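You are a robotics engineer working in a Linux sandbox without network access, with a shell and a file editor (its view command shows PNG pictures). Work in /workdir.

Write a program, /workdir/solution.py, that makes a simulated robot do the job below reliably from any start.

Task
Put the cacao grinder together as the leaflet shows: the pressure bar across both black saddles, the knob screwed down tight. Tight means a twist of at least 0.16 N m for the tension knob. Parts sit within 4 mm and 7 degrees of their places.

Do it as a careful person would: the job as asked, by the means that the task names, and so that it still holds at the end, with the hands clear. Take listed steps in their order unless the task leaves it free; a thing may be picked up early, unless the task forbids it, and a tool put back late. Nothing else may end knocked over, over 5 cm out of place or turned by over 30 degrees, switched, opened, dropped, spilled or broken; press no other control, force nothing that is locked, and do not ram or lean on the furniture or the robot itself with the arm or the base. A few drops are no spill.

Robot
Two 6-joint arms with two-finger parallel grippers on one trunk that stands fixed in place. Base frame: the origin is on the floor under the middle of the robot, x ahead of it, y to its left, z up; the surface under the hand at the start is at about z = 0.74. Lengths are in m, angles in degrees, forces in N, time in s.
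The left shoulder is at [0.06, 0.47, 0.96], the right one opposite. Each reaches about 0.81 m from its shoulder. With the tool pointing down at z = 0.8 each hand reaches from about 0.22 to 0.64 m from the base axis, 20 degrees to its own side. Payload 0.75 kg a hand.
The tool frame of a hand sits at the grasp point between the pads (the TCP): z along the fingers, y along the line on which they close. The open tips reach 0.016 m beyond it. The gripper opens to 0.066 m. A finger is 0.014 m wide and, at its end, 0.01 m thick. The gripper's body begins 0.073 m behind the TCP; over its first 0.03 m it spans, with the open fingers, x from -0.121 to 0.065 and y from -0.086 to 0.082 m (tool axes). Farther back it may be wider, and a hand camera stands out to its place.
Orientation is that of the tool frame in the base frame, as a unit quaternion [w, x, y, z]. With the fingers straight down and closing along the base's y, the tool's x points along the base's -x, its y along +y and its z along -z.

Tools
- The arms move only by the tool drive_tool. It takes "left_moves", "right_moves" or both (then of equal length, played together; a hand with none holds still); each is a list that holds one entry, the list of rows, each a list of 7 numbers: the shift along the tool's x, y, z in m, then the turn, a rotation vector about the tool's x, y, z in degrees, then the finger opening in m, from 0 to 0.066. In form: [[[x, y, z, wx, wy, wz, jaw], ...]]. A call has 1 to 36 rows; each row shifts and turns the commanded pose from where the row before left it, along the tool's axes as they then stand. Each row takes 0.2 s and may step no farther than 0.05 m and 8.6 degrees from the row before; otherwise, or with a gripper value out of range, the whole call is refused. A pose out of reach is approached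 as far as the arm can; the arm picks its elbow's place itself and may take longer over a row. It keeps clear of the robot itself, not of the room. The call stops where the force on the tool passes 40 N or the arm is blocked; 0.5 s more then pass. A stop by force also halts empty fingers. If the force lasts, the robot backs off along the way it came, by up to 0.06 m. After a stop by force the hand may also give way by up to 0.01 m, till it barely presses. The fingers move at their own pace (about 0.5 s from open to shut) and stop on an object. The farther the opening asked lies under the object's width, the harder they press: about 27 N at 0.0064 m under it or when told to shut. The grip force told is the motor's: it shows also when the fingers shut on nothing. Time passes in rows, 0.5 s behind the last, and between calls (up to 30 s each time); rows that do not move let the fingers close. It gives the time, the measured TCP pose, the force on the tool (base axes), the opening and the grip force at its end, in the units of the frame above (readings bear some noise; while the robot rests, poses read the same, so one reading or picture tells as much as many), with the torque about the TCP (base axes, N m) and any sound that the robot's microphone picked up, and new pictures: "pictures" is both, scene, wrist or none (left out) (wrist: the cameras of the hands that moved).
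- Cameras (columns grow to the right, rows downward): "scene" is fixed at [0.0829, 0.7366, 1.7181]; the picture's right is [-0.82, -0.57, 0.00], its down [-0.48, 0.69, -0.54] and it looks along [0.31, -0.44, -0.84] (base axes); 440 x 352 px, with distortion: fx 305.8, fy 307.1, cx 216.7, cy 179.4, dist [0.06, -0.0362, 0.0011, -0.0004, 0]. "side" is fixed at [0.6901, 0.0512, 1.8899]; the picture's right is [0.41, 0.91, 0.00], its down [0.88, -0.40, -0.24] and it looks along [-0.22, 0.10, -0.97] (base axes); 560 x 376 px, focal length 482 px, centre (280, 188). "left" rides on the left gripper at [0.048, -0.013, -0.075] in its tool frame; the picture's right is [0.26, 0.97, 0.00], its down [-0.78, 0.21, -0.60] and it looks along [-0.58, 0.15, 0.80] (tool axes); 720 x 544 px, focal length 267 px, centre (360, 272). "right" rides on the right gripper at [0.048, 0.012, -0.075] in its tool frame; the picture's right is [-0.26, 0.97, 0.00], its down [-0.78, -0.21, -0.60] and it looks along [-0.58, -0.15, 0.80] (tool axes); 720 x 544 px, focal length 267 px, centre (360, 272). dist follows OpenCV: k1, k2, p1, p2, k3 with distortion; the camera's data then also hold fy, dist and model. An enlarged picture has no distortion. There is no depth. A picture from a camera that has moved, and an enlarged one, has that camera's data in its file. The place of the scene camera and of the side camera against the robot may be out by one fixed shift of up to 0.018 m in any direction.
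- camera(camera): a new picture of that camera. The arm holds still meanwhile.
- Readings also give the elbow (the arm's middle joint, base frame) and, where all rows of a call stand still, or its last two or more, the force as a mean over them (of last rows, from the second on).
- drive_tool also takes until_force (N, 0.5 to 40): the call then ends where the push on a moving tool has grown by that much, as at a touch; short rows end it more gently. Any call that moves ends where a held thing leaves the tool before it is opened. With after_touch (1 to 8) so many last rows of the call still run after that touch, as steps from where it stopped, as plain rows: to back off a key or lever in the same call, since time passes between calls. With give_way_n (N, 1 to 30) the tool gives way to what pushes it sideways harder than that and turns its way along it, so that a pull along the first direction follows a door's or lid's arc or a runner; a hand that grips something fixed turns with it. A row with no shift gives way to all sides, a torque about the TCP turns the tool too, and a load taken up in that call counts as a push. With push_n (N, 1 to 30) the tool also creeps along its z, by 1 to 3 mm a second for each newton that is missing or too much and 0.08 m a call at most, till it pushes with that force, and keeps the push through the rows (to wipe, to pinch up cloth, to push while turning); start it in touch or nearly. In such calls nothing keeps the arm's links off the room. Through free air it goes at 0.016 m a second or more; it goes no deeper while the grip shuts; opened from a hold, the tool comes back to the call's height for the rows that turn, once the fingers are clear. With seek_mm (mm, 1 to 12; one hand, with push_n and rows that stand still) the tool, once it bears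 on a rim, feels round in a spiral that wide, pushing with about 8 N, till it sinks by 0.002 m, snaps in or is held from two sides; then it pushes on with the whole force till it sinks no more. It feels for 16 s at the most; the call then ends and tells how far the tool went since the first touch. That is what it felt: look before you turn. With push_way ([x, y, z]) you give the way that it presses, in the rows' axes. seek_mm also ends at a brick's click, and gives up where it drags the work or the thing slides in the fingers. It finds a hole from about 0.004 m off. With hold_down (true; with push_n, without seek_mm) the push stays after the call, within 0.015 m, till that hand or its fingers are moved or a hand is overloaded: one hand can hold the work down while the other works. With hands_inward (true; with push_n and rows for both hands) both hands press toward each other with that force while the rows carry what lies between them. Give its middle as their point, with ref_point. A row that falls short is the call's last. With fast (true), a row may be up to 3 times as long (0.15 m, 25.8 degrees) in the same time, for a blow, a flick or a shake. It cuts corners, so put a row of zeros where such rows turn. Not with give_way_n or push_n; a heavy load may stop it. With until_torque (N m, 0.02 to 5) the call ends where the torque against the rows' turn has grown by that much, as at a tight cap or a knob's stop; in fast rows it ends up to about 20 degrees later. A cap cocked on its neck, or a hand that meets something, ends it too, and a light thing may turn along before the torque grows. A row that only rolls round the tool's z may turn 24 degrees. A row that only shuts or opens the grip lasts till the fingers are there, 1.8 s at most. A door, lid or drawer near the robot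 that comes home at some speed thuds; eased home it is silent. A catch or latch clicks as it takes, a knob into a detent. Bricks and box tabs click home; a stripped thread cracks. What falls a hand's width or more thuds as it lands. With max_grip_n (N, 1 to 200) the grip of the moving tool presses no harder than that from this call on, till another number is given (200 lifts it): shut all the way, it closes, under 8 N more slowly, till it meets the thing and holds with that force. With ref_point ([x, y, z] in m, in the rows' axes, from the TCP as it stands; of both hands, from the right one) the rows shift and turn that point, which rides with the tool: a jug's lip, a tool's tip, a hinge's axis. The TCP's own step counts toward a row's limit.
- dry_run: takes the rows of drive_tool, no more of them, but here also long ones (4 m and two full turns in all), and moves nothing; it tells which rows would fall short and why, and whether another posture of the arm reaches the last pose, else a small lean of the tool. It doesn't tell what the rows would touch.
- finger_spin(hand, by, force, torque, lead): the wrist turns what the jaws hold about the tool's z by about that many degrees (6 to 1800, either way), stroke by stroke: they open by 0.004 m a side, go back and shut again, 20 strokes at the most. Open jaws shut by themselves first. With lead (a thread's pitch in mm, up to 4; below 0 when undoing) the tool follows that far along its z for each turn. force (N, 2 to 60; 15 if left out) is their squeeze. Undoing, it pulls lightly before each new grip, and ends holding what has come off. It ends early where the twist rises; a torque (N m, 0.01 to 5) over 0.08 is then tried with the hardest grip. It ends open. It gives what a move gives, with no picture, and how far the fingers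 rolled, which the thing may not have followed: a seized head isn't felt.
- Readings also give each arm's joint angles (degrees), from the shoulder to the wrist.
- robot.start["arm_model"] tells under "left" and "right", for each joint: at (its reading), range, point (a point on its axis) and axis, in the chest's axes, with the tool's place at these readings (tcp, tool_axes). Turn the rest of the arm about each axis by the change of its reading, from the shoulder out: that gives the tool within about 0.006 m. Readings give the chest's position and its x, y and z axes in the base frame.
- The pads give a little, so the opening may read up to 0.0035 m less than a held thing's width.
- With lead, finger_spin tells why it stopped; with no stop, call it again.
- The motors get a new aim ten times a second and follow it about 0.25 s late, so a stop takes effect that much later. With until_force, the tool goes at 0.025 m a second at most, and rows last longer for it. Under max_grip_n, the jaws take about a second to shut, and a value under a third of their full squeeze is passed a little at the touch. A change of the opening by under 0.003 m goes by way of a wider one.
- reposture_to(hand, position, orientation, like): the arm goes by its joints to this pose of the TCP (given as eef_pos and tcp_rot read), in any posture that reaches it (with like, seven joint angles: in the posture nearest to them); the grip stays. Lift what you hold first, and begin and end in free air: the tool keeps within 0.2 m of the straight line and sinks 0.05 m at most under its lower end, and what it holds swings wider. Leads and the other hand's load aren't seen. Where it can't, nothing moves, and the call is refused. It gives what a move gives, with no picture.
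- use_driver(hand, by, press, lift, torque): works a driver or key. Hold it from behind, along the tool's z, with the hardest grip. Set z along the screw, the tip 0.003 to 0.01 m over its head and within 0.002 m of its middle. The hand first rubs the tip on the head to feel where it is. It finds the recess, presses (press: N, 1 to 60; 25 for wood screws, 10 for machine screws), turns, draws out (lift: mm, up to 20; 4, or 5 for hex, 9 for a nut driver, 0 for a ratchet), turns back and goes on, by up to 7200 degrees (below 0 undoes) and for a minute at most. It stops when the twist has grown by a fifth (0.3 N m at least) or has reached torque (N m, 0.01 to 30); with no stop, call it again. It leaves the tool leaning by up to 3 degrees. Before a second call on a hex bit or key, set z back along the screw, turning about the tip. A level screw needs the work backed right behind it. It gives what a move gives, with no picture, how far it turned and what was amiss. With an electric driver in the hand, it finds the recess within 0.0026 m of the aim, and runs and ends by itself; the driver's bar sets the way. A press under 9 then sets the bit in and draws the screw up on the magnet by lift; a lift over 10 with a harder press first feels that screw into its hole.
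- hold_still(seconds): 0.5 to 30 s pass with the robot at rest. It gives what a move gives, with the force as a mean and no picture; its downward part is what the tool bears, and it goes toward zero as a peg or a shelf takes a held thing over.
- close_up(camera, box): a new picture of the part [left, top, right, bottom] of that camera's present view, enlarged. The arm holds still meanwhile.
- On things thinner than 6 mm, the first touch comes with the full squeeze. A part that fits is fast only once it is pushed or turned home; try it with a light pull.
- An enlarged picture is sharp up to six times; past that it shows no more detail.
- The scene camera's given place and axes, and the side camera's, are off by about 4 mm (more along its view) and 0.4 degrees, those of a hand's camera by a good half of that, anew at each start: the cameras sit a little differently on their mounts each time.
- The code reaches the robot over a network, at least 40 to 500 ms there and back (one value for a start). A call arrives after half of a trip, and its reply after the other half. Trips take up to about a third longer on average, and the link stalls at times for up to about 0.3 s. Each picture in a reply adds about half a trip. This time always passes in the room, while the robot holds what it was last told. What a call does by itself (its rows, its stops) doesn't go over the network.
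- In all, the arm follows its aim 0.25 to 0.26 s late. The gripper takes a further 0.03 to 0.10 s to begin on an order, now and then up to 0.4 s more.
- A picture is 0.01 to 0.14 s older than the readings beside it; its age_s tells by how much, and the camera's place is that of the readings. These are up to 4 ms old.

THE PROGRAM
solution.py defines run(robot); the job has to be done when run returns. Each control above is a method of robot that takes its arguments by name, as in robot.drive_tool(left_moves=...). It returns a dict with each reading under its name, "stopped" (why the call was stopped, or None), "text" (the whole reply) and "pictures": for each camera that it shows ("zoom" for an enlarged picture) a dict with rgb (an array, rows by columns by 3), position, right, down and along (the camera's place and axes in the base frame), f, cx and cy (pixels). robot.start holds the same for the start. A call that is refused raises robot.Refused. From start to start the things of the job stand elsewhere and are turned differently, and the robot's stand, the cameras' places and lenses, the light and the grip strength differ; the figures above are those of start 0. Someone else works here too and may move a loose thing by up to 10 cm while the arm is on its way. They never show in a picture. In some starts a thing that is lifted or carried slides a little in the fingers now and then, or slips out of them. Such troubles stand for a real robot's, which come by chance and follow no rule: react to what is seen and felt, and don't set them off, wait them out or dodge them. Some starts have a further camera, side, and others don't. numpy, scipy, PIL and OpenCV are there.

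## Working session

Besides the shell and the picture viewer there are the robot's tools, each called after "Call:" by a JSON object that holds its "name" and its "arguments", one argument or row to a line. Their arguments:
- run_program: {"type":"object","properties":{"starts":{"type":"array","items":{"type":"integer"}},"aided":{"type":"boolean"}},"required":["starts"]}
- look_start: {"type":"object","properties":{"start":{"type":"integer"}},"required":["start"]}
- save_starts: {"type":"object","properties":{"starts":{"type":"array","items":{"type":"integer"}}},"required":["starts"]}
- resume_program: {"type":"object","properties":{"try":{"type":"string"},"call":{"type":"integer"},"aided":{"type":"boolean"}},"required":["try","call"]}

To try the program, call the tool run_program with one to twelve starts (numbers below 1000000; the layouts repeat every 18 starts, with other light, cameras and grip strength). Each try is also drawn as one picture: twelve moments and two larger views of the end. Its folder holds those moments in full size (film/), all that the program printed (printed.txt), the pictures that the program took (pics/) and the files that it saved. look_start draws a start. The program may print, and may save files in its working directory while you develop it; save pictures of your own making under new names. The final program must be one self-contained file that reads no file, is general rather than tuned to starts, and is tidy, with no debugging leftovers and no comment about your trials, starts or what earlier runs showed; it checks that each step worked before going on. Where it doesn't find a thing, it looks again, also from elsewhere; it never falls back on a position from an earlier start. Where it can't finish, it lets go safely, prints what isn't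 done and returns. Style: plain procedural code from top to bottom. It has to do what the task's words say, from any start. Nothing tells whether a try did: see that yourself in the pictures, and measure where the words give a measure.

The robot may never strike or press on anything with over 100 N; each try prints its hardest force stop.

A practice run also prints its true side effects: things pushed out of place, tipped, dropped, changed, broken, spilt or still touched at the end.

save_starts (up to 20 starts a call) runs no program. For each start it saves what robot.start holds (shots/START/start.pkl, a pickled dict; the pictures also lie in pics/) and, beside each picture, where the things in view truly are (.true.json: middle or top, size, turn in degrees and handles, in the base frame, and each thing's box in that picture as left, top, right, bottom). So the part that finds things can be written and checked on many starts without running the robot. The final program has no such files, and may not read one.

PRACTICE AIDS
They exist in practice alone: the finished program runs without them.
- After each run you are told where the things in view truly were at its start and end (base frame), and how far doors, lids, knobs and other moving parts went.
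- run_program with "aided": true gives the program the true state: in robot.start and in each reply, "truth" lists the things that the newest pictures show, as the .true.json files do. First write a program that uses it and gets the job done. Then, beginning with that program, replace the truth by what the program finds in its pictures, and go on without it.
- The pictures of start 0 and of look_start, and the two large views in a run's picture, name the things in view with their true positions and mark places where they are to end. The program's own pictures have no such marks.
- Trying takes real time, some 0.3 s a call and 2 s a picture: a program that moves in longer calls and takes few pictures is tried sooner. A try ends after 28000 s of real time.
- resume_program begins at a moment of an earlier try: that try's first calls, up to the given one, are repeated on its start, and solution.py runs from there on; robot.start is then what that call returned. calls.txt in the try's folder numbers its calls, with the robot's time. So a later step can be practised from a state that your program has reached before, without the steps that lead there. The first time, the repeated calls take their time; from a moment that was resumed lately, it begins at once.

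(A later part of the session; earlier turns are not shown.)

View /tmp/a.png

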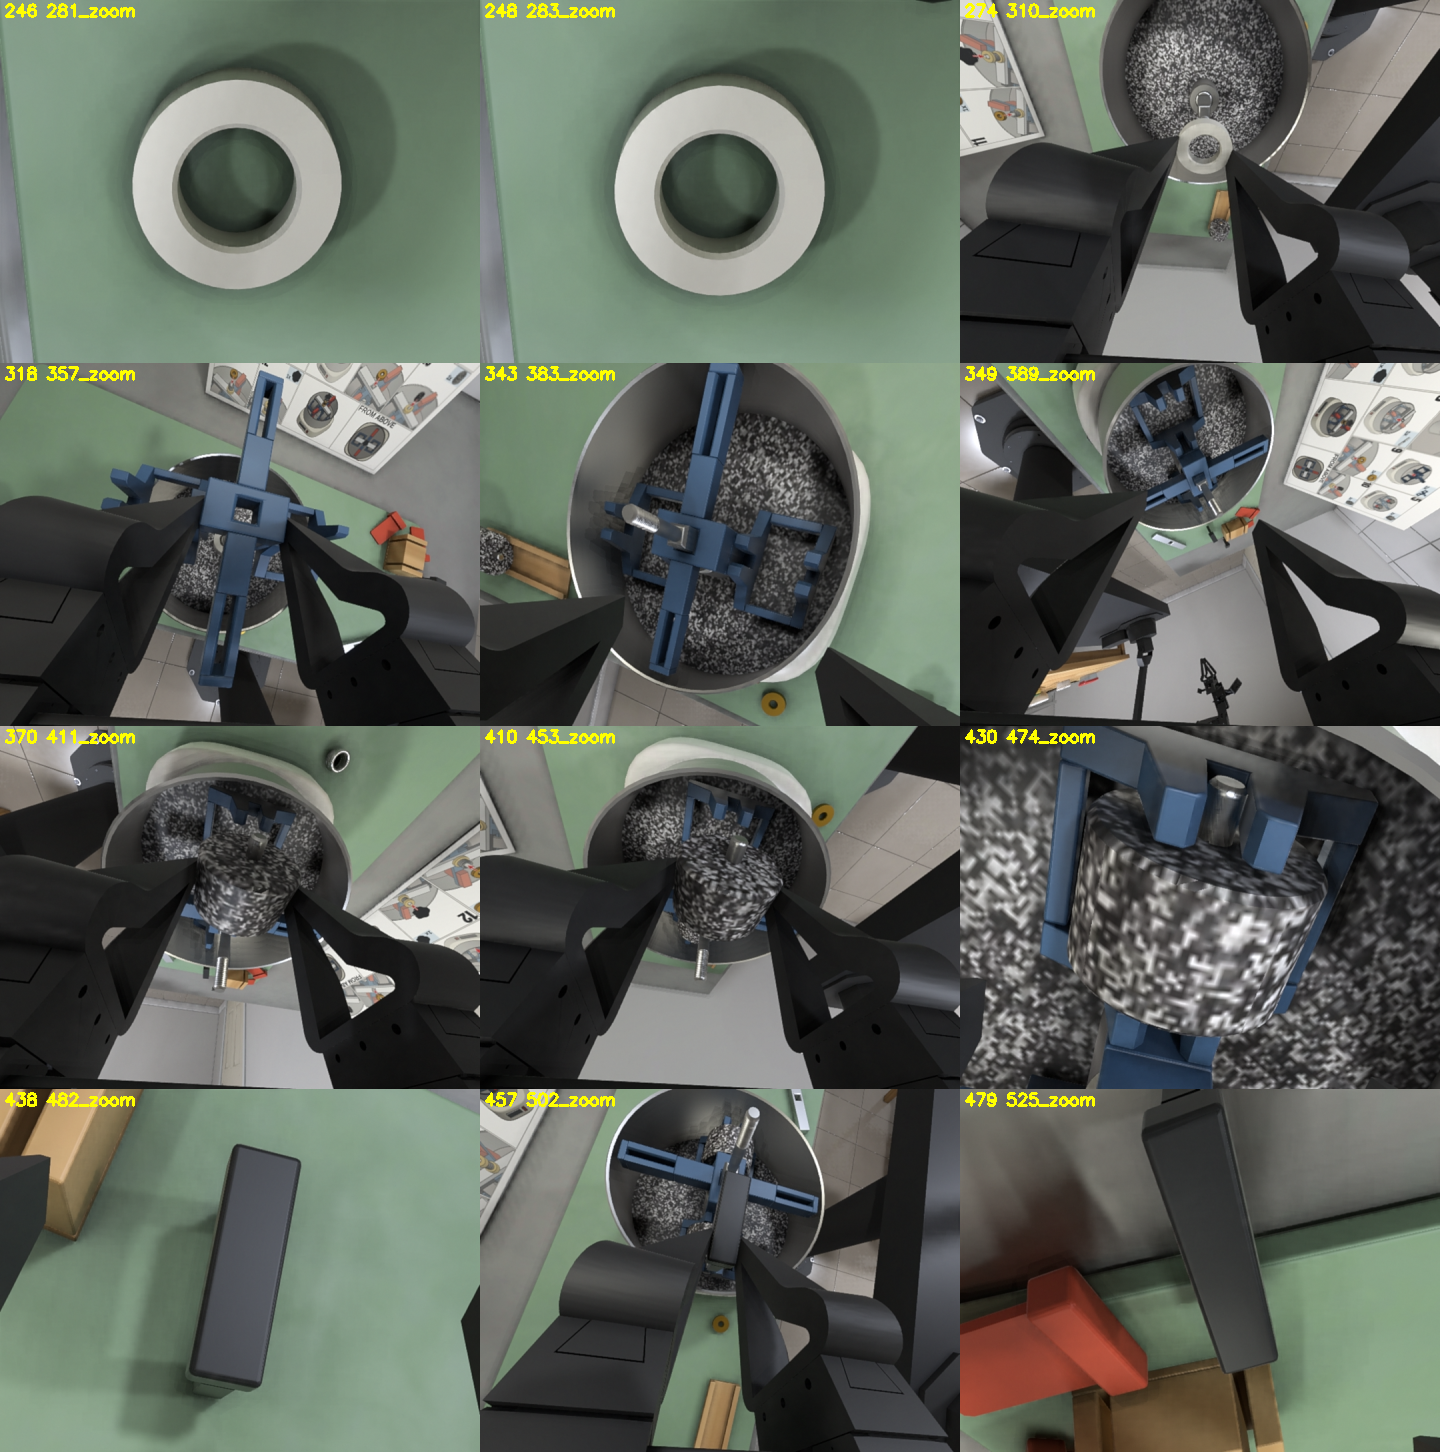

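```bash
cd /workdir; sed -n 1,400p src/p7_plan.py
```

```text
# ---------------------------------------------------------------- room for the hand
# The room is a stack of height maps with 1 mm cells, in which everything is grown by each of the clearances.

MAP_CORNER, MAP_SIZE = np.array([0.08, -0.62]), np.array([840, 1680])
CLEARANCES = (20, 12, 8, 5, 3, 2, 1, 0, -1)
CRAMP = dict(zip(CLEARANCES, (0, 0.05, 0.2, 0.6, 1.6, 3.5, 8, 18, np.inf)))
SPARE = 9 * MM


def cells(points):
    return ((points[..., :2] - MAP_CORNER) / MM).astype(np.int32).clip(0, MAP_SIZE - 1)


def top_view(thing):
    """The map's cells around the thing, and its height in each, in tenths of a mm."""
    if "top" not in thing or thing["top"][0] is not thing["pose"]:
        rims = carry(thing["pose"], thing["shape"]["edges"][:, :3])
        low, high = cells(rims.min(0)), cells(rims.max(0)) + 1
        eye = middle(thing) + 200 * UP
        spots = (np.stack(np.mgrid[low[0]:high[0], low[1]:high[1]], -1) + 0.5) * MM + MAP_CORNER
        rays = np.dstack([spots, 0 * spots[..., 0]]).reshape(-1, 3) - eye
        depth = [first_hit(thing["shape"], thing["pose"], eye, part) for part in np.array_split(rays, len(rays) // 4000 + 1)]
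        heights = eye[2] * (1 - np.concatenate(depth).clip(0, 1)).reshape(spots.shape[:2])
        np.maximum.at(heights, tuple((cells(rims) - low).T), rims[:, 2])
        thing["top"] = thing["pose"], np.s_[low[0]:high[0], low[1]:high[1]], np.uint16(heights * 1e4)
    return thing["top"][1:]


def make_room(things, without=()):
    """The room among the things. The robot's stand and what lies well beyond the board count as taken."""
    board = named(things, "board")[0]
    corners = board["shape"]["corners"] - 2 * MM * np.sign(board["shape"]["corners"])
    outline = cv2.convexHull(cells(carry(board["pose"], corners))[:, ::-1].copy())
    surface = cv2.fillConvexPoly(np.full(MAP_SIZE, TABLE * 1e4, np.uint16), outline, BOARD_TOP * 1e4)
    tops = np.zeros(MAP_SIZE, np.uint16)
    for thing in things:
        if thing is not board and not any(thing is other for other in without):
            area, heights = top_view(thing)
            tops[area] = np.maximum(tops[area], heights)
    tops[:cells(np.array([0.2, 0]))[0]] = 8350
    tops[:, outline[..., 0].max() + 190:] = tops[outline[..., 1].max() + 170:] = 20000
    room = [np.maximum(tops, cv2.erode(surface, np.ones((3, 3))) + 5).ravel()]
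    for margin, less in zip(CLEARANCES[-3::-1], CLEARANCES[-2::-1]):
        kernel = cv2.getStructuringElement(cv2.MORPH_ELLIPSE * (margin != 2), (2 * (margin - less) + 1,) * 2)
        tops, surface = cv2.dilate(tops, kernel), cv2.dilate(surface, kernel) if margin <= 5 else surface
        room.insert(0, np.maximum(tops + 7 * margin, surface + 12).ravel())
    return room


def clearance(room, points):
    """The clearance in mm of each set of points: 0 if they graze something, -1 if they lie inside it."""
    result = np.full(len(points), CLEARANCES[0])
    owner, where = np.repeat(np.arange(len(points)), points.shape[1]), cells(points).reshape(-1, 2)
    where, height = where[:, 0] * MAP_SIZE[1] + where[:, 1], points[..., 2].ravel() * 1e4
    for level, less in zip(room, CLEARANCES[1:]):
        hit = np.flatnonzero(height < level[where])
        owner, where, height = owner[hit], where[hit], height[hit]
        result[owner] = less
    return result


def skin(solids, spacing):
    """Points spread over the edges and faces of the solids."""
    points = []
    for solid in solids:
        rims = solid["edges"][:, :3]
        grid = np.meshgrid(*[np.linspace(a, b, int((b - a) / spacing) + 2) for a, b in zip(rims.min(0), rims.max(0))])
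        grid = np.stack(grid, -1).reshape(-1, 3)
        points += [solid["corners"], rims, grid[np.abs(depth_inside(solid, grid) - 0.3 * spacing) < 0.31 * spacing]]
    points = np.vstack(points)
    return np.float32(points[np.unique(np.round(points / spacing), axis=0, return_index=True)[1]])


def hand_skin():
    """Points on the shut hand, and by what share of the opening each moves along y."""
    grown = [hull((solid["corners"] + 4 * MM * np.sign(solid["corners"] - solid["corners"].mean(0))) / MM) for solid in HAND_BODY]
    palm = skin(grown[:3], 6 * MM)
    palm = palm[(palm[:, 2] > np.where(palm[:, 0] < -0.034, -0.09, -0.072)) & (np.abs(palm[:, 1]) < 0.04)]
    parts = [(palm, 0), (skin(grown[:5], 14 * MM), 0), (skin(grown[5:], 24 * MM), 0)]
    for side in (1, -1):
        fine, coarse = skin(finger(side, 0)[:1], 3 * MM), skin(finger(side, 0), 8 * MM)
        corners = finger(side, 0)[0]["corners"]
        parts += [(points, side / 2) for points in (fine[fine[:, 2] > 0], coarse[coarse[:, 2] <= 0], corners)]
    shares = np.concatenate([[share] * len(points) for points, share in parts])
    return np.float32(np.vstack([points for points, _ in parts])), shares


HAND_POINTS, HAND_SHARES = hand_skin()


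@functools.cache
def hand_points(opening, shut=None):
    """Points on the hand at this opening (mm), and on the fingertips at a second one."""
    sets = [HAND_POINTS + np.outer(HAND_SHARES, [0, width * MM, 0]) for width in (opening, shut or opening)]
    return np.float32(np.vstack([sets[0], sets[1][HAND_POINTS[:, 2] > (0 if shut else 1)]]))


@functools.cache
def part_points(name):
    """Points on the part with its holes filled."""
    return skin([{**solid, "hole": None} for solid in SHAPES[name]["solids"]], max(4 * MM, SHAPES[name]["reach"] / 14))


def clearance_at(room, poses, points):
    poses = np.float32(poses)
    return np.concatenate([clearance(room, points @ part[:, :3, :3].transpose(0, 2, 1) + part[:, None, :3, 3])
                           for part in np.array_split(poses, len(poses) * len(points) // 200000 + 1)])


def forearm_clearance(room, arm, poses, q):
    """The clearance under the forearm, for tool poses and their joint angles."""
    heading, rise = np.radians(-arm["side"] * q[:, 0]), np.arctan2(UPPER_ARM[2], UPPER_ARM[0]) - np.radians(q[:, 1])
    out = np.stack([np.cos(heading), np.sin(heading), 0 * heading], 1)
    elbow = SHOULDER * [1, arm["side"], 1] + norm(UPPER_ARM) * (out * np.cos(rise)[:, None] + np.outer(np.sin(rise), UP))
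    line = np.linspace(elbow, poses[:, :3, 3] - HAND * poses[:, :3, 2], 12, axis=1)
    across = np.cross(out, UP)[:, None]
    return clearance(room, np.hstack([line - 0.042 * UP + k * across for k in (-0.026, 0, 0.026)]))


# ---------------------------------------------------------------- choosing grips
# A grip is the tool's pose in the part's frame. It is listed by its point of contact, the direction in which the
# fingers close, the part's width there, the least reach of the tips beyond the contact and a cost. Grips that cost
# MAKESHIFT or more only serve to fetch a part from an awkward place.

X, Y, Z = np.eye(3)
MAKESHIFT = 4
GRIPS = {
    "base": [((0, 0, 85), Y, 17.6, 9, 0)],
    "drum": [((0, 0, 43), Y, 31.5, 5, 0)],
    "ring": [((0, 0, 4), Y, 32, 1, 0), ((0, 0, 6), Y, 32, 1, 4)],
    "cradle": [((0, 0, 52), X, 45.5, 2.5, 0), ((16, 0, 52), Y, 25.8, 2.5, 1.5), ((0, 26, 53), X, 15.8, 2.5, 3)],
    "runner": [((0, 0, 0), Y, 52, 2.5, 0), ((0, 0, 8), Y, 52, 2.5, 2), ((17, 0, 0), Z, 32.6, 2.5, 1.5)],
    "saddle": [((0, 0, 32), Y, 15.8, 1, 0), ((14, 0, 32), Y, 15.8, 1, 1), ((0, 0, 32), X, 53.2, 1, 0.7),
               ((0, 0, 12), X, 53.2, 1, 4), ((0, 0, 32.2), Z, 11.5, 1, 4)],
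    "scraper": [((0, 0, 70), X, 42, 1, 0), ((0, 0, 70), Y, 13.6, 2.5, 0)]
               + [((0, 0, 70), rot(*skew) @ X, width, 1, 4 + (width - 42) / 4) for sign in (1, -1)
                  for skew, width in (((0, 20 * sign, 0), 45), ((0, 0, 17 * sign), 44), ((0, 0, 34 * sign), 46))]
               + [((0, 0, z), rot(y=skew) @ X, width, 1, 4 + abs(skew) / 20) for z in (20, 44)
                  for skew, width in ((0, 36.4), (20, 45), (-20, 45), (36, 57), (-36, 57))],
    "bar": [((0, 0, 5), Y, 22, 1, 0), ((22, 0, 5), Y, 22, 1, 0.6), ((50, 0, 5), Y, 22, 1, 4), ((22, 0, 5), Z, 10, 2.5, 4)],
    "seat": [((0, 0, 4), Y, 26, 1, 0), ((0, 0, 6), Y, 26, 1, 4)],
    "spring": [((0, 0, 10), Y, 18.4, 1, 0)],
    "knob": [((0, 0, 19), X, 37, 2.5, 0)],
}
# Where on the pad the contact lies: how far from its middle, how far from its tip, and at what cost.
TOUCHES = ((0, 9, 0), (0, 5, 0.15), (0, 2.5, 0.5), (0, 1, 1.2), (3.3, 1, 1.8), (-3.3, 1, 1.8))
PAD = np.array([3.4, 0, 16.4]) * MM
RELAY_COST = 5.0
STRETCH = (25, 40, 62), (3, 1.5, 0)  # elbow angles and their costs: a stretched arm moves in jerks
MASSES = {"drum": 0.93, "runner": 0.19, "cradle": 0.1}
LET_GO_ABOVE = {"drum": [4 * MM], "ring": [6 * MM], "runner": [0, 8 * MM]}  # where the shaft's tip would meet the palm
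# The tilts in which a part may be let go on the board, each with a cost and its period about the vertical.
LAY_DOWN = {
    "runner": [((0, 90, 0), 0, 180)], "cradle": [((0, 0, 0), 0, 180)], "bar": [((0, 0, 0), 0, 180), ((35, 0, 0), 4, 360)],
    "ring": [((0, 0, 0), 0, 1), ((30, 0, 0), 4, 360)], "seat": [((0, 0, 0), 0, 1), ((35, 0, 0), 4, 360)],
    "spring": [((0, 0, 0), 0, 1), ((15, 0, 0), 4, 360)], "knob": [((0, 0, 0), 0, 72), ((180, 0, 0), 0, 72)],
    "saddle": [((0, 0, 0), 0, 180), ((90, 0, 0), 0, 360), ((0, 90, 0), 1, 360), ((70, 0, 0), 4, 360)],
    "scraper": [((85.6, 0, 0), 0, 360), ((0, 87.5, 0), 1, 360), ((85.6, 0, 0), 4, 360), ((70, 0, 0), 5, 360)],
}


@functools.cache
def symmetries(name):
    period = {"cradle": 180, "saddle": 180, "scraper": 180, "bar": 180, "knob": 72}.get(name, 15)
    turns = [turn(z=yaw) for yaw in range(0, 360, period)]
    flip = nudge(np.r_[0, 0, 0, np.pi, 0, 0], SHAPES[name]["middle"])
    return np.array(turns + [T @ flip for T in turns if name in ("ring", "runner", "bar", "seat", "spring")])


@functools.cache
def grips_of(name):
    """The grips in which the hand touches the part only with its pads; those of a family are turned alike."""
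    found, shape = {}, SHAPES[name]
    angles = np.arange(0, 360, 15 if name == "drum" else 7.5)
    for (point, axis, width, least, cost), sign, angle in itertools.product(GRIPS[name], (1, -1), angles):
        family = hash((*axis.round(2) * sign, angle // 15))
        R = swing(Y, axis) @ rot(y=angle) @ rot(z=90 - 90 * sign)
        for aside, depth, extra in (touch for touch in TOUCHES if touch[1] >= least):
            grip = frame(R, np.array(point) * MM - R @ (PAD + np.array([aside, 0, -depth]) * MM))
            key = min(map(tuple, (np.round(symmetries(name) @ grip, 4) + 0.0).reshape(-1, 16).tolist()))
            if key not in found:
                points = carry(grip, hand_points(width + 2.4))
                points = points[norm(points - shape["middle"], axis=1) < shape["reach"] + MM]
                clear = all((depth_inside(solid, points) < -0.9 * MM).all() for solid in shape["solids"])
                found[key] = clear and (grip, width * MM, cost + extra, family, cost >= MAKESHIFT)
    return dict(zip(("pose", "width", "cost", "family", "makeshift"), map(np.array, zip(*filter(None, found.values())))))


def strain(q):
    """A cost for joint angles near their limits; infinite beyond them."""
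    margin = np.minimum(q - LOWEST, HIGHEST - q)
    return np.where(within_limits(q), (np.maximum(1 - np.nan_to_num(margin) / 12, 0) ** 2).sum(-1) * 3, np.inf)


def hold_costs(arms, room, name, grips, poses, lift, shunned=()):
    """For each pose of the part, each arm and each grip: the cost of holding it there and this much higher.

    Also gives which of the part's symmetries has that cost. A hand turned like a shunned one costs more."""
    turned, widths = symmetries(name)[:, None] @ grips["pose"], grips["width"]
    best, which = np.full((len(poses), len(arms), len(widths)), np.inf), np.zeros((len(poses), len(arms), len(widths)), int)
    for index, pose in enumerate(poses):
        downward = pose[2, :3] @ turned[..., :3, :3]
        twins, kinds = np.nonzero((downward[..., 2] < -0.3) & (np.abs(downward[..., 1]) < 0.55))
        tools = pose @ turned[twins, kinds]
        joints = [rough_joints(arm, tools) for arm in arms]
        lifted = [rough_joints(arm, shift(z=lift) @ tools) for arm in arms]
        costs = np.array([np.maximum(strain(low), strain(high)) for low, high in zip(joints, lifted)])
        costs += np.interp(tools[:, 2, 2], (-1, -0.69, -0.3), (0, 0.7, 9)) + 8 * tools[:, 2, 1] ** 2
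        costs += np.interp(np.nan_to_num(joints)[..., 2], *STRETCH)
        costs += sum(4 * ((tools * tool)[:, :3, :3].sum((1, 2)) > 2.85) for tool in shunned)
        for width in set(widths):
            own = np.flatnonzero((widths[kinds] == width) & np.isfinite(costs.min(0)))
            if len(own):
                points = hand_points(round((width + SPARE) / MM), round(width / MM))
                costs[:, own] += [CRAMP[free] for free in clearance_at(room, tools[own], points)]
        for k, (arm, q, cost) in enumerate(zip(arms, joints, costs)):
            own = np.flatnonzero(np.isfinite(cost))
            cost[own] += np.where(forearm_clearance(room, arm, tools[own], q[own]) < 20, np.inf, 0)
            ranking = own[np.argsort(-cost[own])]
            best[index, k, kinds[ranking]], which[index, k, kinds[ranking]] = cost[ranking], twins[ranking]
    return best, which


def pick_costs(arms, things, thing):
    """For each arm and each grip: the cost of taking the thing where it lies, and the symmetry for it."""
    name, room = thing["name"], make_room(things, [thing])
    lift = lift_to_clear(room, name, thing["pose"]) + 0.02
    costs, twins = hold_costs(arms, room, name, grips_of(name), [thing["pose"]], lift, thing.get("failed grips", ()))
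    return costs[0] + grips_of(name)["cost"], twins[0]


def lift_to_clear(room, name, pose):
    """How far the part must be raised from this pose to be above all that stands around it."""
    lifts = np.arange(0, 0.25, 2 * MM)
    return lifts[np.argmax(clearance_at(room, [shift(z=lift) @ pose for lift in lifts], part_points(name)) >= 3)]


def free_places(arms, room, board, name):
    """Poses, spread over the board, in which the part would stand clear of everything, and their costs."""
    shape, places, costs = SHAPES[name], [], []
    spots = np.stack(np.mgrid[-0.41:0.42:0.015, -0.17:0.18:0.015], -1).reshape(-1, 2)
    spots = carry(board["pose"], np.column_stack([spots, 0 * spots[:, 0]]))
    around = np.float32([(r * np.cos(a), r * np.sin(a), 0.01) for r in (0.03, 0.05, 0.08) for a in np.arange(12) * np.pi / 6])
    roomy = np.mean([clearance(room, spots[:, None] + step) for step in around[:, None]], axis=0)
    far = np.max([norm(spots - SHOULDER * [1, arm["side"], 1], axis=1) for arm in arms], axis=0)
    roomy -= 40 * np.maximum(far - 0.65, 0).clip(0, 0.1)
    for tilt, cost, period in LAY_DOWN[name]:
        for yaw in range(0, period, 15 if name == "cradle" else 30):
            height, count = (BOARD_TOP, 14) if cost < MAKESHIFT else (BOARD_TOP + 4 * MM, 5)
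            poses = np.repeat([resting(shape, rot(z=yaw) @ rot(*tilt), (0, 0), height)], len(spots), 0)
            outline = carry(poses[0], shape["corners"])
            outline = spots[:, None] + outline + 12 * MM * unit(outline * [1, 1, 0])
            poses[:, :2, 3] += spots[:, :2]
            free = clearance_at(room, shift(z=1.5 * MM) @ poses, part_points(name)[::3])
            good = (free >= 8) & ((surface_at(board, outline) == BOARD_TOP).mean(1) > (0.6 if name == "cradle" else 0.99))
            chosen, apart = [], 0.025 if name == "cradle" else 0.05
            for i in np.argsort(-free - roomy, kind="stable"):
                if good[i] and (not chosen or norm(spots[chosen] - spots[i], axis=1).min() > apart):
                    chosen.append(i)
            places += list(poses[chosen[:count]])
            costs += [cost] * len(chosen[:count])
    return places, np.array(costs)


def best_of_families(grips, costs):
    """The forty cheapest grips, one of a family."""
    ranking = np.argsort(costs)[:np.isfinite(costs).sum()]
    return ranking[np.sort(np.unique(grips["family"][ranking], return_index=True)[1])][:40]


def seat_costs(arms, things, thing, goals):
    """The poses in which the thing may be let go over the goals, how high each is, and the costs of holding it there."""
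    name, grips, room = thing["name"], grips_of(thing["name"]), make_room(things, [thing])
    drops = np.repeat(LET_GO_ABOVE.get(name, [0]), len(goals))
    targets = [shift(z=drop) @ goal for drop, goal in zip(drops, itertools.cycle(goals))]
    costs, twins = hold_costs(arms, room, name, grips, targets, lift_to_clear(room, name, targets[0]) + 0.012)
    costs[..., grips["makeshift"]] = np.inf
    if name == "knob":  # a slanting hand can turn it only a little way
        costs += np.interp(np.degrees(np.arccos(-grips["pose"][:, 2, 2].clip(-1, 1))), (0, 25, 60), (0, 5, 25))
    return targets, drops, costs + (drops - drops[0])[:, None, None] / (3 * MM), twins


def plan_move(arms, things, thing, later=None):
    """The best way to begin bringing the thing to its seat, directly or by way of the board.

    Given the things as they will stand later, it is only put within easy reach for then."""
    goals = seats(thing["name"], later or things)[0]
    if thing["name"] == "drum":
        return plan_drum(arms, things, thing, goals[0])
    name, grips = thing["name"], grips_of(thing["name"])
    pick, pick_twins = pick_costs(arms, things, thing)
    targets, drops, costs, twins = seat_costs(arms, later or things, thing, goals)
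    onward = np.zeros(len(drops))
    if (later or (pick + costs).min() > RELAY_COST + 2) and np.isfinite(pick.min()) and np.isfinite(costs.min()):
        used = np.unique(np.concatenate([best_of_families(grips, each) for each in (*pick, *(costs.min(0) + grips["cost"]))]))
        grips, room = {key: column[used] for key, column in grips.items()}, make_room(things + (later or []), [thing])
        places, lay = free_places(arms, room, named(things, "board")[0], name)
        more, more_twins = hold_costs(arms, room, name, grips, places, 0.03)
        pick, pick_twins, targets = pick[:, used], pick_twins[:, used], targets + places
        costs, twins = np.vstack([costs[..., used], more]), np.vstack([twins[..., used], more_twins])
        onward = np.r_[onward, np.full(len(places), np.inf)]
        for _ in range(3):
            again = (more + (costs + onward[:, None, None]).min(0) + grips["cost"]).min((1, 2), initial=np.inf)
            onward[len(drops):] = RELAY_COST + lay + np.where(lay < MAKESHIFT, again, again.min(initial=np.inf) + RELAY_COST)
        onward[:len(drops)] = np.inf if later else 0
    total = pick + costs + onward[:, None, None]
    target, k, kind = np.unravel_index(total.argmin(), total.shape)
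    return {"cost": total.min(), "arm": arms[k], "thing": thing, "grip": grips["pose"][kind], "width": grips["width"][kind],
            "from": thing["pose"] @ symmetries(name)[pick_twins[k, kind]], "final": target < len(drops),
            "to": targets[target] @ symmetries(name)[twins[target, k, kind]], "drop": drops[target] if target < len(drops) else 0}


def heavy_path(arm, start, places, hold):
    """Joint angles that take the drum, turned as at start, through the places, and its last pose; or None.

    The shoulder can't raise the drum far out. There the elbow works alone, and the slanting hand swings round the
    drum's axis to make up for the wrist's arc."""
    arm = {**arm, "load": MASSES["drum"]}
    way = np.sign(np.cross(places[0] - SHOULDER * [1, arm["side"], 1], (start @ inv(hold))[:3, 2])[2]) or 1
    turns = np.array([frame(rot(z=way * yaw) @ start[:3, :3]) for yaw in np.arange(0, 180, 0.5)])
    path, index, shoulder = [], 0, None
    for place in places:
        joints = rough_joints(arm, frame(p=place) @ turns @ inv(hold))
        if path and overloaded(arm, path[-1]):
            index = max(index - 16, 0)
            index += np.argmax(joints[index:, 1] > shoulder - 0.05)
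            if not joints[index, 1] > shoulder - 0.05:
                return None
        if not within_limits(joints[index]):
            return None
        shoulder = joints[index, 1]
        path.append(joints_for(arm, frame(p=place) @ turns[index] @ inv(hold)))
    return path, frame(p=places[-1]) @ turns[index]


def drum_places(room, start, goal):
    """The drum's way straight up from start and across, till it hangs above the goal."""
    top = goal[:3, 3] + (lift_to_clear(room, "drum", goal) + 0.012) * UP
    corner = np.r_[start[:2, 3], top[2]]
    return np.vstack([np.linspace(start[:3, 3], corner, 22), np.linspace(corner, top, 14)[1:]])


def plan_drum(arms, things, drum, goal):
    """The grip in which the drum is easiest to carry to the goal."""
    room, best, drop = make_room(things, [drum]), {"cost": np.inf, "thing": drum}, LET_GO_ABOVE["drum"][0]
    goal = shift(z=drop) @ goal
    places = drum_places(room, drum["pose"], goal)
    places = np.vstack([places, np.linspace(places[-1], goal[:3, 3], 14)[1:]])
    grips = zip(*(grips_of("drum")[key] for key in ("pose", "width", "cost")))
    for arm, (grip, width, cost), twin in itertools.product(arms, grips, symmetries("drum")):
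        start = drum["pose"] @ twin
        if 20 < np.degrees(np.arccos(-grip[2, 2])) < 50 and within_limits(rough_joints(arm, start @ grip)):
            path, end = heavy_path(arm, start, places, inv(grip)) or (None, None)
            if path:
                steps = np.abs(np.diff(path, axis=0))
                cost += strain(np.array(path)).max() + 3 * (1 + grip[2, 2]) + steps[:, 3:].sum() / 200 + steps.max() / 10
                cost += max(60 - min(q[2] for q in path), 0) / 12
                if cost < best["cost"]:
                    cost += CRAMP[clearance_at(room, [tool_pose(arm, q) for q in path], hand_points(41)).min()]
                if cost < best["cost"]:
                    best = {"cost": cost, "arm": arm, "thing": drum, "grip": grip, "width": width, "from": start,
                            "final": True, "to": end, "drop": drop}
    return best


def seats(name, things):
    """The poses in the grinder at which a part of this kind is still missing, and the thing that they ride on."""
    base = named(things, "base")[0]
    done = [thing for thing in things if thing.get("seated")]
    if name in ("runner", "saddle", "scraper"):
        carrier = named(done, "cradle")[0]
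        spot = {"runner": shift(50.6 * MM, 0, 21.2 * MM) @ turn(y=90), "saddle": shift(50.6 * MM, 0, 25.2 * MM),
                "scraper": shift(0, 62.7 * MM, -3.2 * MM) @ turn(z=90)}[name]
        poses = [carrier["pose"] @ turn(z=yaw) @ spot for yaw in (0, 180)]
        return [T for T in poses if all(gap(T, other["pose"])[0] > 0.05 for other in named(done, name))], carrier
    height = {"drum": 74, "ring": 124, "cradle": 91, "bar": 154, "seat": 164 + 28 * len(named(done, "seat")),
              "spring": 172, "knob": 208}[name]
    return [base["pose"] @ shift(z=height * MM) @ turn(z=yaw) for yaw in range(0, 72 if name == "knob" else 1, 18)], base


STEPS = ("drum", "ring", "cradle", "runner", "runner", "saddle", "saddle", "scraper", "scraper", "bar", "seat", "spring",
         "seat", "knob")


def loose(things, *names):
    return [thing for thing in named(things, *(names or STEPS)) if not thing.get("seated")]


def foreseen(things, name):
    """The things as they will stand when the first part of this kind is due."""
    for step in STEPS[:STEPS.index(name)]:
        for part in loose(things, step)[:1]:
            seated = {**part, "pose": seats(step, things)[0][0], "seated": True}
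            things = [seated if thing is part else thing for thing in things]
    return things


def plan_fetch(arms, things):
```

```bash
cd /workdir; cat dev/build.py; cat dev/harness.py; grep -n "def star" -A14 src/p1_shape.py; cat dev/brief.sh; ls dev
```

```text
"""build.py [dev]: writes /workdir/solution.py from src (with the logging harness appended for dev)."""
import sys,glob
s=''.join(open(f).read() for f in sorted(glob.glob('/workdir/src/p*.py')))
if sys.argv[1:]==['dev']:
    h=open('/workdir/dev/harness.py').read(); i,j=h.index('def restore('),h.index('def tilt(')
    s+='\n\n'+h[:i]+h[j:]+'''
real_run=run
def run(robot):
    real_run(Proxy(robot))
    import resource; log('END cpu',round(time.process_time()),'rss',resource.getrusage(0).ru_maxrss//1024)
'''
open('/workdir/solution.py','w').write(s); compile(s,'solution.py','exec'); print(len(s.split('\n')),'lines')
"""Dev harness: logging, checkpoints. exec'd into solution's globals after src."""
import pickle,os,time,sys
np.set_printoptions(precision=2,suppress=True,linewidth=200)
LOG=open('log.txt','w'); CALLS=[0]; NOW=[0.0]; PIC=[0]; LAST={}
def log(*a): print(f'[{CALLS[0]} {NOW[0]:.0f}]',*a,file=LOG,flush=True)
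class Proxy:
    def __init__(s,r): s._r=r; s.start=r.start; s.Refused=r.Refused
    def __getattr__(s,n):
        f=getattr(s._r,n)
        def g(**k):
            CALLS[0]+=1; r=f(**k); NOW[0]=r.get('t',NOW[0])
            if r.get('truth'): LAST['truth']=r['truth']
            if r.get('stopped'): log('STOPPED',n,r['stopped'])
            t=r.get('text','')
            for line in t.split('\n'):
                if 'sound' in line or 'heard' in line or 'microphone' in line: log('SOUND',line)
            return r
        return g
def d6(T,p=None):
    p=np.zeros(3) if p is None else p
    return f'{((carry(T,p)-p)*1000).round(1)} {rotvec(T).round(1)}'
def overlay(tag,views,scenes,blockers=()):
    for v in views:
        im=v['rgb'].copy()
        for scene,col in scenes:
            P,_,_,_=seen_edges(v,scene,list(blockers)+v.get('blockers',[]),500)
            for u in project(v,P): cv2.circle(im,(int(u[0]*16),int(u[1]*16)),12,col,-1,cv2.LINE_AA,4)
        os.makedirs('ov',exist_ok=True); PIC[0]+=1; cv2.imwrite(f'ov/{CALLS[0]:03d}_{PIC[0]}_{tag}.jpg',im[...,::-1],[1,88])
def wrap(name):
    def deco(f):
        real=globals()[name]; globals()[name]=lambda *a,**k:f(real,*a,**k)
    return deco
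def strip(t): return {k:v for k,v in t.items() if k not in('top',) and (k!='shape' or t['name']=='leaflet')}
def dump_case(tag,views,things,**more):
    os.makedirs('cases',exist_ok=True)
    V=[{'jpg':cv2.imencode('.png',v['rgb'])[1],**{k:v[k] for k in('pose','f','centre','tool','opening','q','torque')},'hand':v['arm']['hand']} for v in views]
    pickle.dump((V,[strip(t) for t in things],more),open(f'cases/{CALLS[0]:03d}_{tag}.pkl','wb'))
@wrap('refit')
def _(real,thing,views,things,prior,reach):
    pose,share=real(thing,views,things,prior,reach)
    log('  refit',thing['name'],d6(pose@inv(thing['pose']),middle(thing)),round(share,2)); return pose,share
@wrap('fit_lying')
def _(real,*a):
    r=real(*a); LAST['share']=r[0]; return r
@wrap('check_lying')
def _(real,thing,views,things):
    dump_case('lying_'+thing['name'],views,things,index=[t is thing for t in things].index(True))
    T=thing['pose']; r=real(thing,views,things)
    if r is not None: log('  lying',thing['name'],d6(r@inv(T),middle(thing)),'vs flat',d6(r@inv(thing['pose']),middle(thing)),round(LAST['share'],2))
    overlay('lying_'+thing['name'],views,[([(thing['shape'],T if r is None else r)],(255,0,255))],placed(all_but(things,thing))); return r
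@wrap('check_hold')
def _(real,arm,views,things):
    h=arm['hold']; dump_case('hold_'+arm['held']['name'],views,things,hold=h,index=[t is arm['held'] for t in things].index(True))
    r=real(arm,views,things); log('  hold change (tool axes)',d6(arm['hold']@inv(h),PAD),r)
    overlay('hold_'+arm['held']['name'],views,[(placed([arm['held']]),(255,0,255))]); return r
@wrap('check_carrier')
def _(real,carrier,views,things):
    T=carrier['pose']; dump_case('carrier',views,things); r=real(carrier,views,things); log('  carrier',carrier['name'],d6(carrier['pose']@inv(T),T[:3,3]+0.15*UP*(carrier['name']=='base')),r)
    overlay('carrier',views,[(placed([carrier]+[t for t in things if t.get('seated') and t is not carrier]),(0,255,255))],placed(all_but(things))); return r
@wrap('settle')
def _(real,arm,T,point,*a,**k):
    e=lambda:((carry(tool_pose(arm),point)-carry(T,point))*1000).round(1)
    e0,c=e(),CALLS[0]; r=real(arm,T,point,*a,**k); log('  settle',e0,'->',e(),rotvec(tool_pose(arm)@inv(T)).round(1),CALLS[0]-c); return r
@wrap('move_vertically')
def _(real,arm,T,*a,**k):
    r=real(arm,T,*a,**k); log('   vert z',round(T[2,3]*1000,1),((carry(tool_pose(arm),PAD)-carry(T,PAD))*1000).round(1),'F',arm['reply'][arm['hand']+'_wrist_force'],'w',round(arm['opening']*1000,1),'lag',(arm['aim']-arm['q']).round(1)); return r
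@wrap('set_jaw')
def _(real,arm,o):
    r=real(arm,o); log('  jaw',round(o*1000,1),round(arm['opening']*1000,1),arm['reply'][arm['hand']+'_gripper_force']); return r
@wrap('grasp')
def _(real,arm):
    s=globals()['send']; W=[]
    def spy(*a,**k):
        r=s(*a,**k); W.append((round(arm['opening']*1000,1),arm['reply'][arm['hand']+'_gripper_force'])); return r
    globals()['send']=spy; real(arm); globals()['send']=s; log('  jaw 0 ',W)
@wrap('order')
def _(real,arm,aim):
    T=tool_pose(arm); real(arm,aim); d=(tool_pose(arm)-T)[:3,3]*1000
    if norm(d)>1: log('  order moved',d.round(1))
@wrap('travel')
def _(real,arm,things,T):
    r=real(arm,things,T); log('  travel',arm['hand'],r,d6(tool_pose(arm)@inv(T),T[:3,3]),'q',arm['q'].round()); return r
@wrap('lower')
def _(real,arm,target,point,*a):
    r=real(arm,target,point,*a); log('  lower',(-offset(arm,above(arm,target,0),point)*[1e3,1e3,1e3,1,1,1]).round(1),'F',arm['reply'][arm['hand']+'_wrist_force']); LAST['lower']=target,point; return r
@wrap('feel_in')
def _(real,arm):
    r=real(arm); target,point=LAST['lower']; log('  felt',(-offset(arm,above(arm,target,0),point)*[1e3,1e3,1e3,1,1,1]).round(1),'w',round(arm['opening']*1000,1)); return r
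def checkpoint(arms,things,**more):
    os.makedirs('cp',exist_ok=True)
    A=[{k:v for k,v in a.items() if k not in('robot','reply','held')} for a in arms]
    pickle.dump((A,[strip(t) for t in things],more,CALLS[0]),open(f'cp/{CALLS[0]}.pkl','wb')); log('CHECKPOINT',CALLS[0],more)
def restore(robot,path):
    A,things,more,CALLS[0]=pickle.load(open(path,'rb'))
    for t in things: t.setdefault('shape',SHAPES.get(t['name']))
    for a in A: a.update(robot=robot,held=None)
    return A,things,more
def preloaded(robot):
    s=int(os.getcwd().split('start')[-1]); E,P=pickle.load(open(f'/workdir/dev/cal/{s}.pkl','rb')); X=pickle.load(open(f'/workdir/dev/cal/pre{s}.pkl','rb'))
    arms=[make_arm(robot,h) for h in('left','right')]
    for a in arms: a.update(X[0][a['hand']]); sync(a,ready_joints(a))
    things=X[1]
    for t in things: t.setdefault('shape',SHAPES.get(t['name']))
    return arms,things
def tilt(T): return round(np.degrees(np.arccos(min(1,-T[2,2]))))*(1 if T[2,0]>0 else -1)

def true_near(thing):
    L=[t for t in LAST.get('truth',[]) if t['name'].split()[-1]==thing['name']]
    return min(([round(c*1000) for c in t['centre']]+[t.get('tilt'),t.get('yaw')] for t in L),key=lambda c:norm(np.array(c[:3])/1000-middle(thing)),default=None)
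@wrap('carry_out')
def _(real,p,arms,things):
    x=p['thing']; log('PLAN',x['name'],p['arm']['hand'],round(p['cost'],1),'final' if p['final'] else 'relay','tilt',tilt(p['from']@p['grip']),tilt(p['to']@p['grip']),'w',round(p['width']*1000),'from',(middle(x)*1000).round(),'to',(carry(p['to'],x['shape']['middle'])*1000).round(),'cpu',round(time.process_time()))
    r=real(p,arms,things); log('DONE' if r is None else 'TROUBLE',x['name'],r or '','seated' if x.get('seated') else '',true_near(x) or ''); return r
@wrap('pick_up')
def _(real,p,things):
    r=real(p,things); log(' pick',r); return r
@wrap('bring_over')
def _(real,p,things):
    r=real(p,things); log(' over',r); return r
@wrap('lay_down')
def _(real,*a):
    log('LAY DOWN'); return real(*a)
@wrap('is_seated')
def _(real,arms,things,x,goal,views):
    r=real(arms,things,x,goal,views); v=LAST['view']; log(' is_seated',r); dump_case('seated_'+x['name'],[v],things,index=[t is x for t in things].index(True)); overlay('seated_'+x['name'],[v],[(placed([x]),(255,0,255))],placed(all_but(things,x))); return r
@wrap('enlarged')
def _(real,*a):
    T=tool_pose(a[0]); LAST['view']=real(*a); d=(tool_pose(a[0])-T)[:3,3]*1000
    if norm(d)>0.6: log('  crept',d.round(1))
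    return LAST['view']
@wrap('look_at')
def _(real,arms,things,point,radius,earlier=()):
    r=real(arms,things,point,radius,earlier); log('  look_at',(point*1000).round(),round(radius*1000),len(r))
    if r: dump_case('look',r,things,point=point,radius=radius,tone=[(a['grey'],a['vivid']) for a in arms])
    return r
@wrap('inspect')
def _(real,arms,things,spot,names):
    n=len(things); real(arms,things,spot,names); log('INSPECT',(spot*1000).round(),names,'->',[(t['name'],(middle(t)*1000).round(),round(t['share'],2)) for t in things[n:]])
@wrap('find_parts')
def _(real,wide,views,things):
    n=len(things); real(wide,views,things); log('FOUND',[f"{t['name'][:4]} {(middle(t)[:2]*1000).round().astype(int)} {t.get('share',0):.2f}" for t in things[n:]],'missing',missing(things))
@wrap('find_big_again')
def _(real,arms,things,thing):
    T=thing['pose']; r=real(arms,things,thing); log('BIG AGAIN',thing['name'],r,d6(thing['pose']@inv(T),T[:3,3])); return r
@wrap('pull_base')
def _(real,arms,things,tool,way):
    log('PULL',way*1000,tilt(tool)); f=globals()['follow']
    def spy(arm,path,pace=1,*a,**k):
        r=f(arm,path,pace,*a,**k)
        if pace==0.1: log('  pulled',r,d6(tool_pose(arm)@inv(tool),tool[:3,3]),arm['reply']['left_wrist_force'])
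        return r
    globals()['follow']=spy; real(arms,things,tool,way); globals()['follow']=f
@wrap('survey')
def _(real,arms,*a):
    w,s=real(arms,*a); os.makedirs('cases',exist_ok=True)
    pickle.dump(([{'jpg':cv2.imencode('.jpg',v['rgb'],[1,97])[1],**{k:v[k] for k in('f','centre','opening','q','torque')},'hand':v['arm']['hand']} for v in w+s],{a['hand']:a['eye'] for a in arms}),open(f'cases/{CALLS[0]:03d}_survey.pkl','wb')); log('SURVEY'); return w,s


@wrap('stroke')
def _(real,arm,shaft,tool,start,end,*a,**k):
    r=real(arm,shaft,tool,start,end,*a,**k); log('  stroke',round(start),round(end),r,'T',arm['reply'][arm['hand']+'_torque'],'F',arm['reply'][arm['hand']+'_wrist_force'],'q6',round(arm['q'][5]),'at',(carry(inv(shaft)@tool_pose(arm),[0,0,0.008])*1000).round(1),'tilt',tilt(tool)); return r
@wrap('turn_knob')
def _(real,arm,shaft,tool,span,idle):
    log(' knob truly',true_near({'name':'knob','shape':SHAPES['knob'],'pose':tool})); r=real(arm,shaft,tool,span,idle); log(' tight',r,idle); return r
@wrap('screw_down')
def _(real,arms,arm,knob,things):
    r=real(arms,arm,knob,things); log('SCREW',r,d6(inv(named(things,'base')[0]['pose'])@knob['pose'])); return r
@wrap('start_thread')
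def _(real,*a):
    r=real(*a); log(' THREAD',r); return r
@wrap('is_home')
def _(real,p,things,point):
    r=real(p,things,point); log(' home' if r else ' NOT HOME',round(astray(p['arm'],p['to'],point)*1000,1)); return r
@wrap('square_cradle')
def _(real,p,arms,things):
    y=lambda:round((rotvec(named(things,'base')[0]['pose']@inv(named(things,'cradle')[0]['pose']))[2]+90)%180-90,1)
    y0,c=y(),CALLS[0]; real(p,arms,things); log('SQUARE',y0,'->',y(),CALLS[0]-c)
@wrap('find_fixtures')
def _(real,w,v,things):
    real(w,v,things); log('FIXTURES',[(t['name'],(middle(t)*1000).round()) for t in named(things,'holder','rest')])

@wrap('board_end')
def _(real,*a):
    r=real(*a); log('board end',round(r*1000)); return r
@wrap('map_big_things')
def _(real,arms,*a):
    things,S=real(arms,*a); log('BIG',[(t['name'],(t['pose'][:2,3]*1000).round(),sum(s['thing'] is t and s['miss']<8 for s in S),sum(s['thing'] is t for s in S)) for t in things]); return things,S
def traced(name):
    @wrap(name)
    def _(real,*a):
        try: return real(*a)
        except Exception:
            import traceback; log('EXCEPTION',traceback.format_exc()); raise
traced('work')
@wrap('fit_part')
def _(real,arms,things,name):
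    checkpoint(arms,things,step=len(STEPS)-len(open_steps(things))); r=real(arms,things,name)
    if not r: log('GAVE UP',name)
    return r
@wrap('make_way')
def _(real,arms,things):
    checkpoint(arms,things,step=-1); return real(arms,things)

MOVES=open('moves.pkl','wb')
@wrap('send')
def _(real,arm,aims,pace=1.0,rest=0,**k):
    before=arm['q']; r=real(arm,aims,pace,rest,**k)
    if len(aims) and r:
        import inspect as I; pickle.dump(dict(call=CALLS[0],hand=arm['hand'],before=before,q=arm['q'],aim=arm['aim'],prev=aims[-2] if len(aims)>1 else None,way=arm['way'],load=arm['load'],pace=pace,torque=gravity_torque(arm,arm['q']),bare=gravity_torque({**arm,'load':0.0},arm['q']),lead=lead(arm,arm['q'],arm['way']),stack=[f.function for f in I.stack(0)[1:9] if f.function not in('_','<lambda>')]),MOVES); MOVES.flush()
    return r

@wrap('plan_drag')
def _(real,arms,things,x):
    r=real(arms,things,x); log('DRAG PLAN',x['name'],(middle(x)*1000).round(),r and (r[0]['hand'],tilt(r[1]),(carry(inv(x['pose'])@r[1],PAD)*1000).round(),(r[2][[4,8],:2,3]*1000).round().tolist())); return r
@wrap('drag')
def _(real,arms,things,x):
    checkpoint(arms,things,step=len(STEPS)-len(open_steps(things))); f=globals()['follow']
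    def spy(arm,path,*a,**k):
        r=f(arm,path,*a,**k)
        if a[:1]==(0.1,): log('  dragged',r,d6(tool_pose(arm)@inv(tool_pose(arm,path[-1])),carry(tool_pose(arm),PAD)),arm['reply'][arm['hand']+'_wrist_force'])
        return r
    globals()['follow']=spy
    try: r=real(arms,things,x)
    finally: globals()['follow']=f
    log('DRAGGED',r,(middle(x)*1000).round(),true_near(x)); return r
54:def star(radius, wave, lobes, z0, z1, bevel):
55-    """A well rounded solid along z with a wavy outline."""
56-    angle = np.radians(np.arange(0, 360, 3))
57-    ring = (radius + wave * np.cos(lobes * angle))[:, None] * np.stack([np.cos(angle), np.sin(angle), 0 * angle], 1)
58-    sides = np.roll(ring, -1, 0) - ring
59-    outward = unit(np.cross(sides, UP))
60-    edges = []
61-    for i, point in enumerate(ring):
62-        edges.append(edge_samples((point + UP * (z0 + bevel)) * MM, (point + UP * (z1 - bevel)) * MM,
63-                                  outward[i - 1], outward[i]))
64-        for z, facing in ((z0, -UP), (z1, UP)):
65-            edges.append([np.r_[(point + sides[i] / 2 + UP * z) * MM, unit(sides[i]), outward[i], facing,
66-                                bevel * MM, 1, norm(sides[i]) * MM]])
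67-    corners = np.vstack([ring[::4] + UP * z0, ring[::4] + UP * z1]) * MM
68-    return {**rod(radius - wave, z0, z1), "edges": np.vstack(edges), "corners": corners}
#!/bin/bash
# usage: brief.sh RUN ; only the noteworthy lines
for d in $(ls -d /workdir/runs/$1*); do echo "== $d done=$(grep -c 'DONE.*seated' $d/log.txt) relays=$(grep -c 'PLAN.*relay' $d/log.txt) felt=$(grep -c felt $d/log.txt)"; grep -v "torque grew" $d/log.txt | grep -E -A0 "TROUBLE|DRAG|SQUARE|GAVE|EXCEPTION|Error|STOPPED|SOUND|END|SCREW|THREAD F|NOT HOME|LAY DOWN|BIG AGAIN|PULL|INSPECT|missing \['|DONE [a-z]+  +(\[|$)" | grep -v "^--" | cut -c1-${2:-150}; done
__pycache__
base0.py
brief.sh
build.py
c1.py
c2.py
c3.py
c4.py
c5.py
c6.py
c7.py
c8.py
cal
common.py
d1.py
d2.py
d3.py
dims.py
driver.py
ed.py
f1.py
f2.py
f3.py
f4.py
f5.py
f6.py
f7.py
f8.py
f9.py
g1.py
g10.py
g11.py
g2.py
g3.py
g4.py
g5.py
g6.py
g7.py
g8.py
g9.py
h1.py
h2.py
h3.py
h4.py
h5.py
h6.py
h7.py
h8.py
harness.py
i1.py
i2.py
i3.py
k1.py
k2.py
k3.py
k4.py
k5.py
k6.py
k7.py
l1.py
l9.py
lint.py
load.py
m1.py
m2.py
m3.py
m4.py
m5.py
m_cradle.py
m_rest.py
mont.py
o1.py
pic.py
pre.py
probe_drag.py
probe_drag2.py
probe_fine.py
probe_knob.py
probe_knob2.py
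probe_knob3.py
probe_seek.py
s1.py
s2.py
show.sh
survey_probe.py
t1.py
t10.py
t11.py
t12.py
t13.py
t14.py
t15.py
t16.py
t17.py
t18.py
t19.py
t2.py
t20.py
t21.py
t3.py
t4.py
t5.py
t6.py
t7.py
t8.py
t9.py
```

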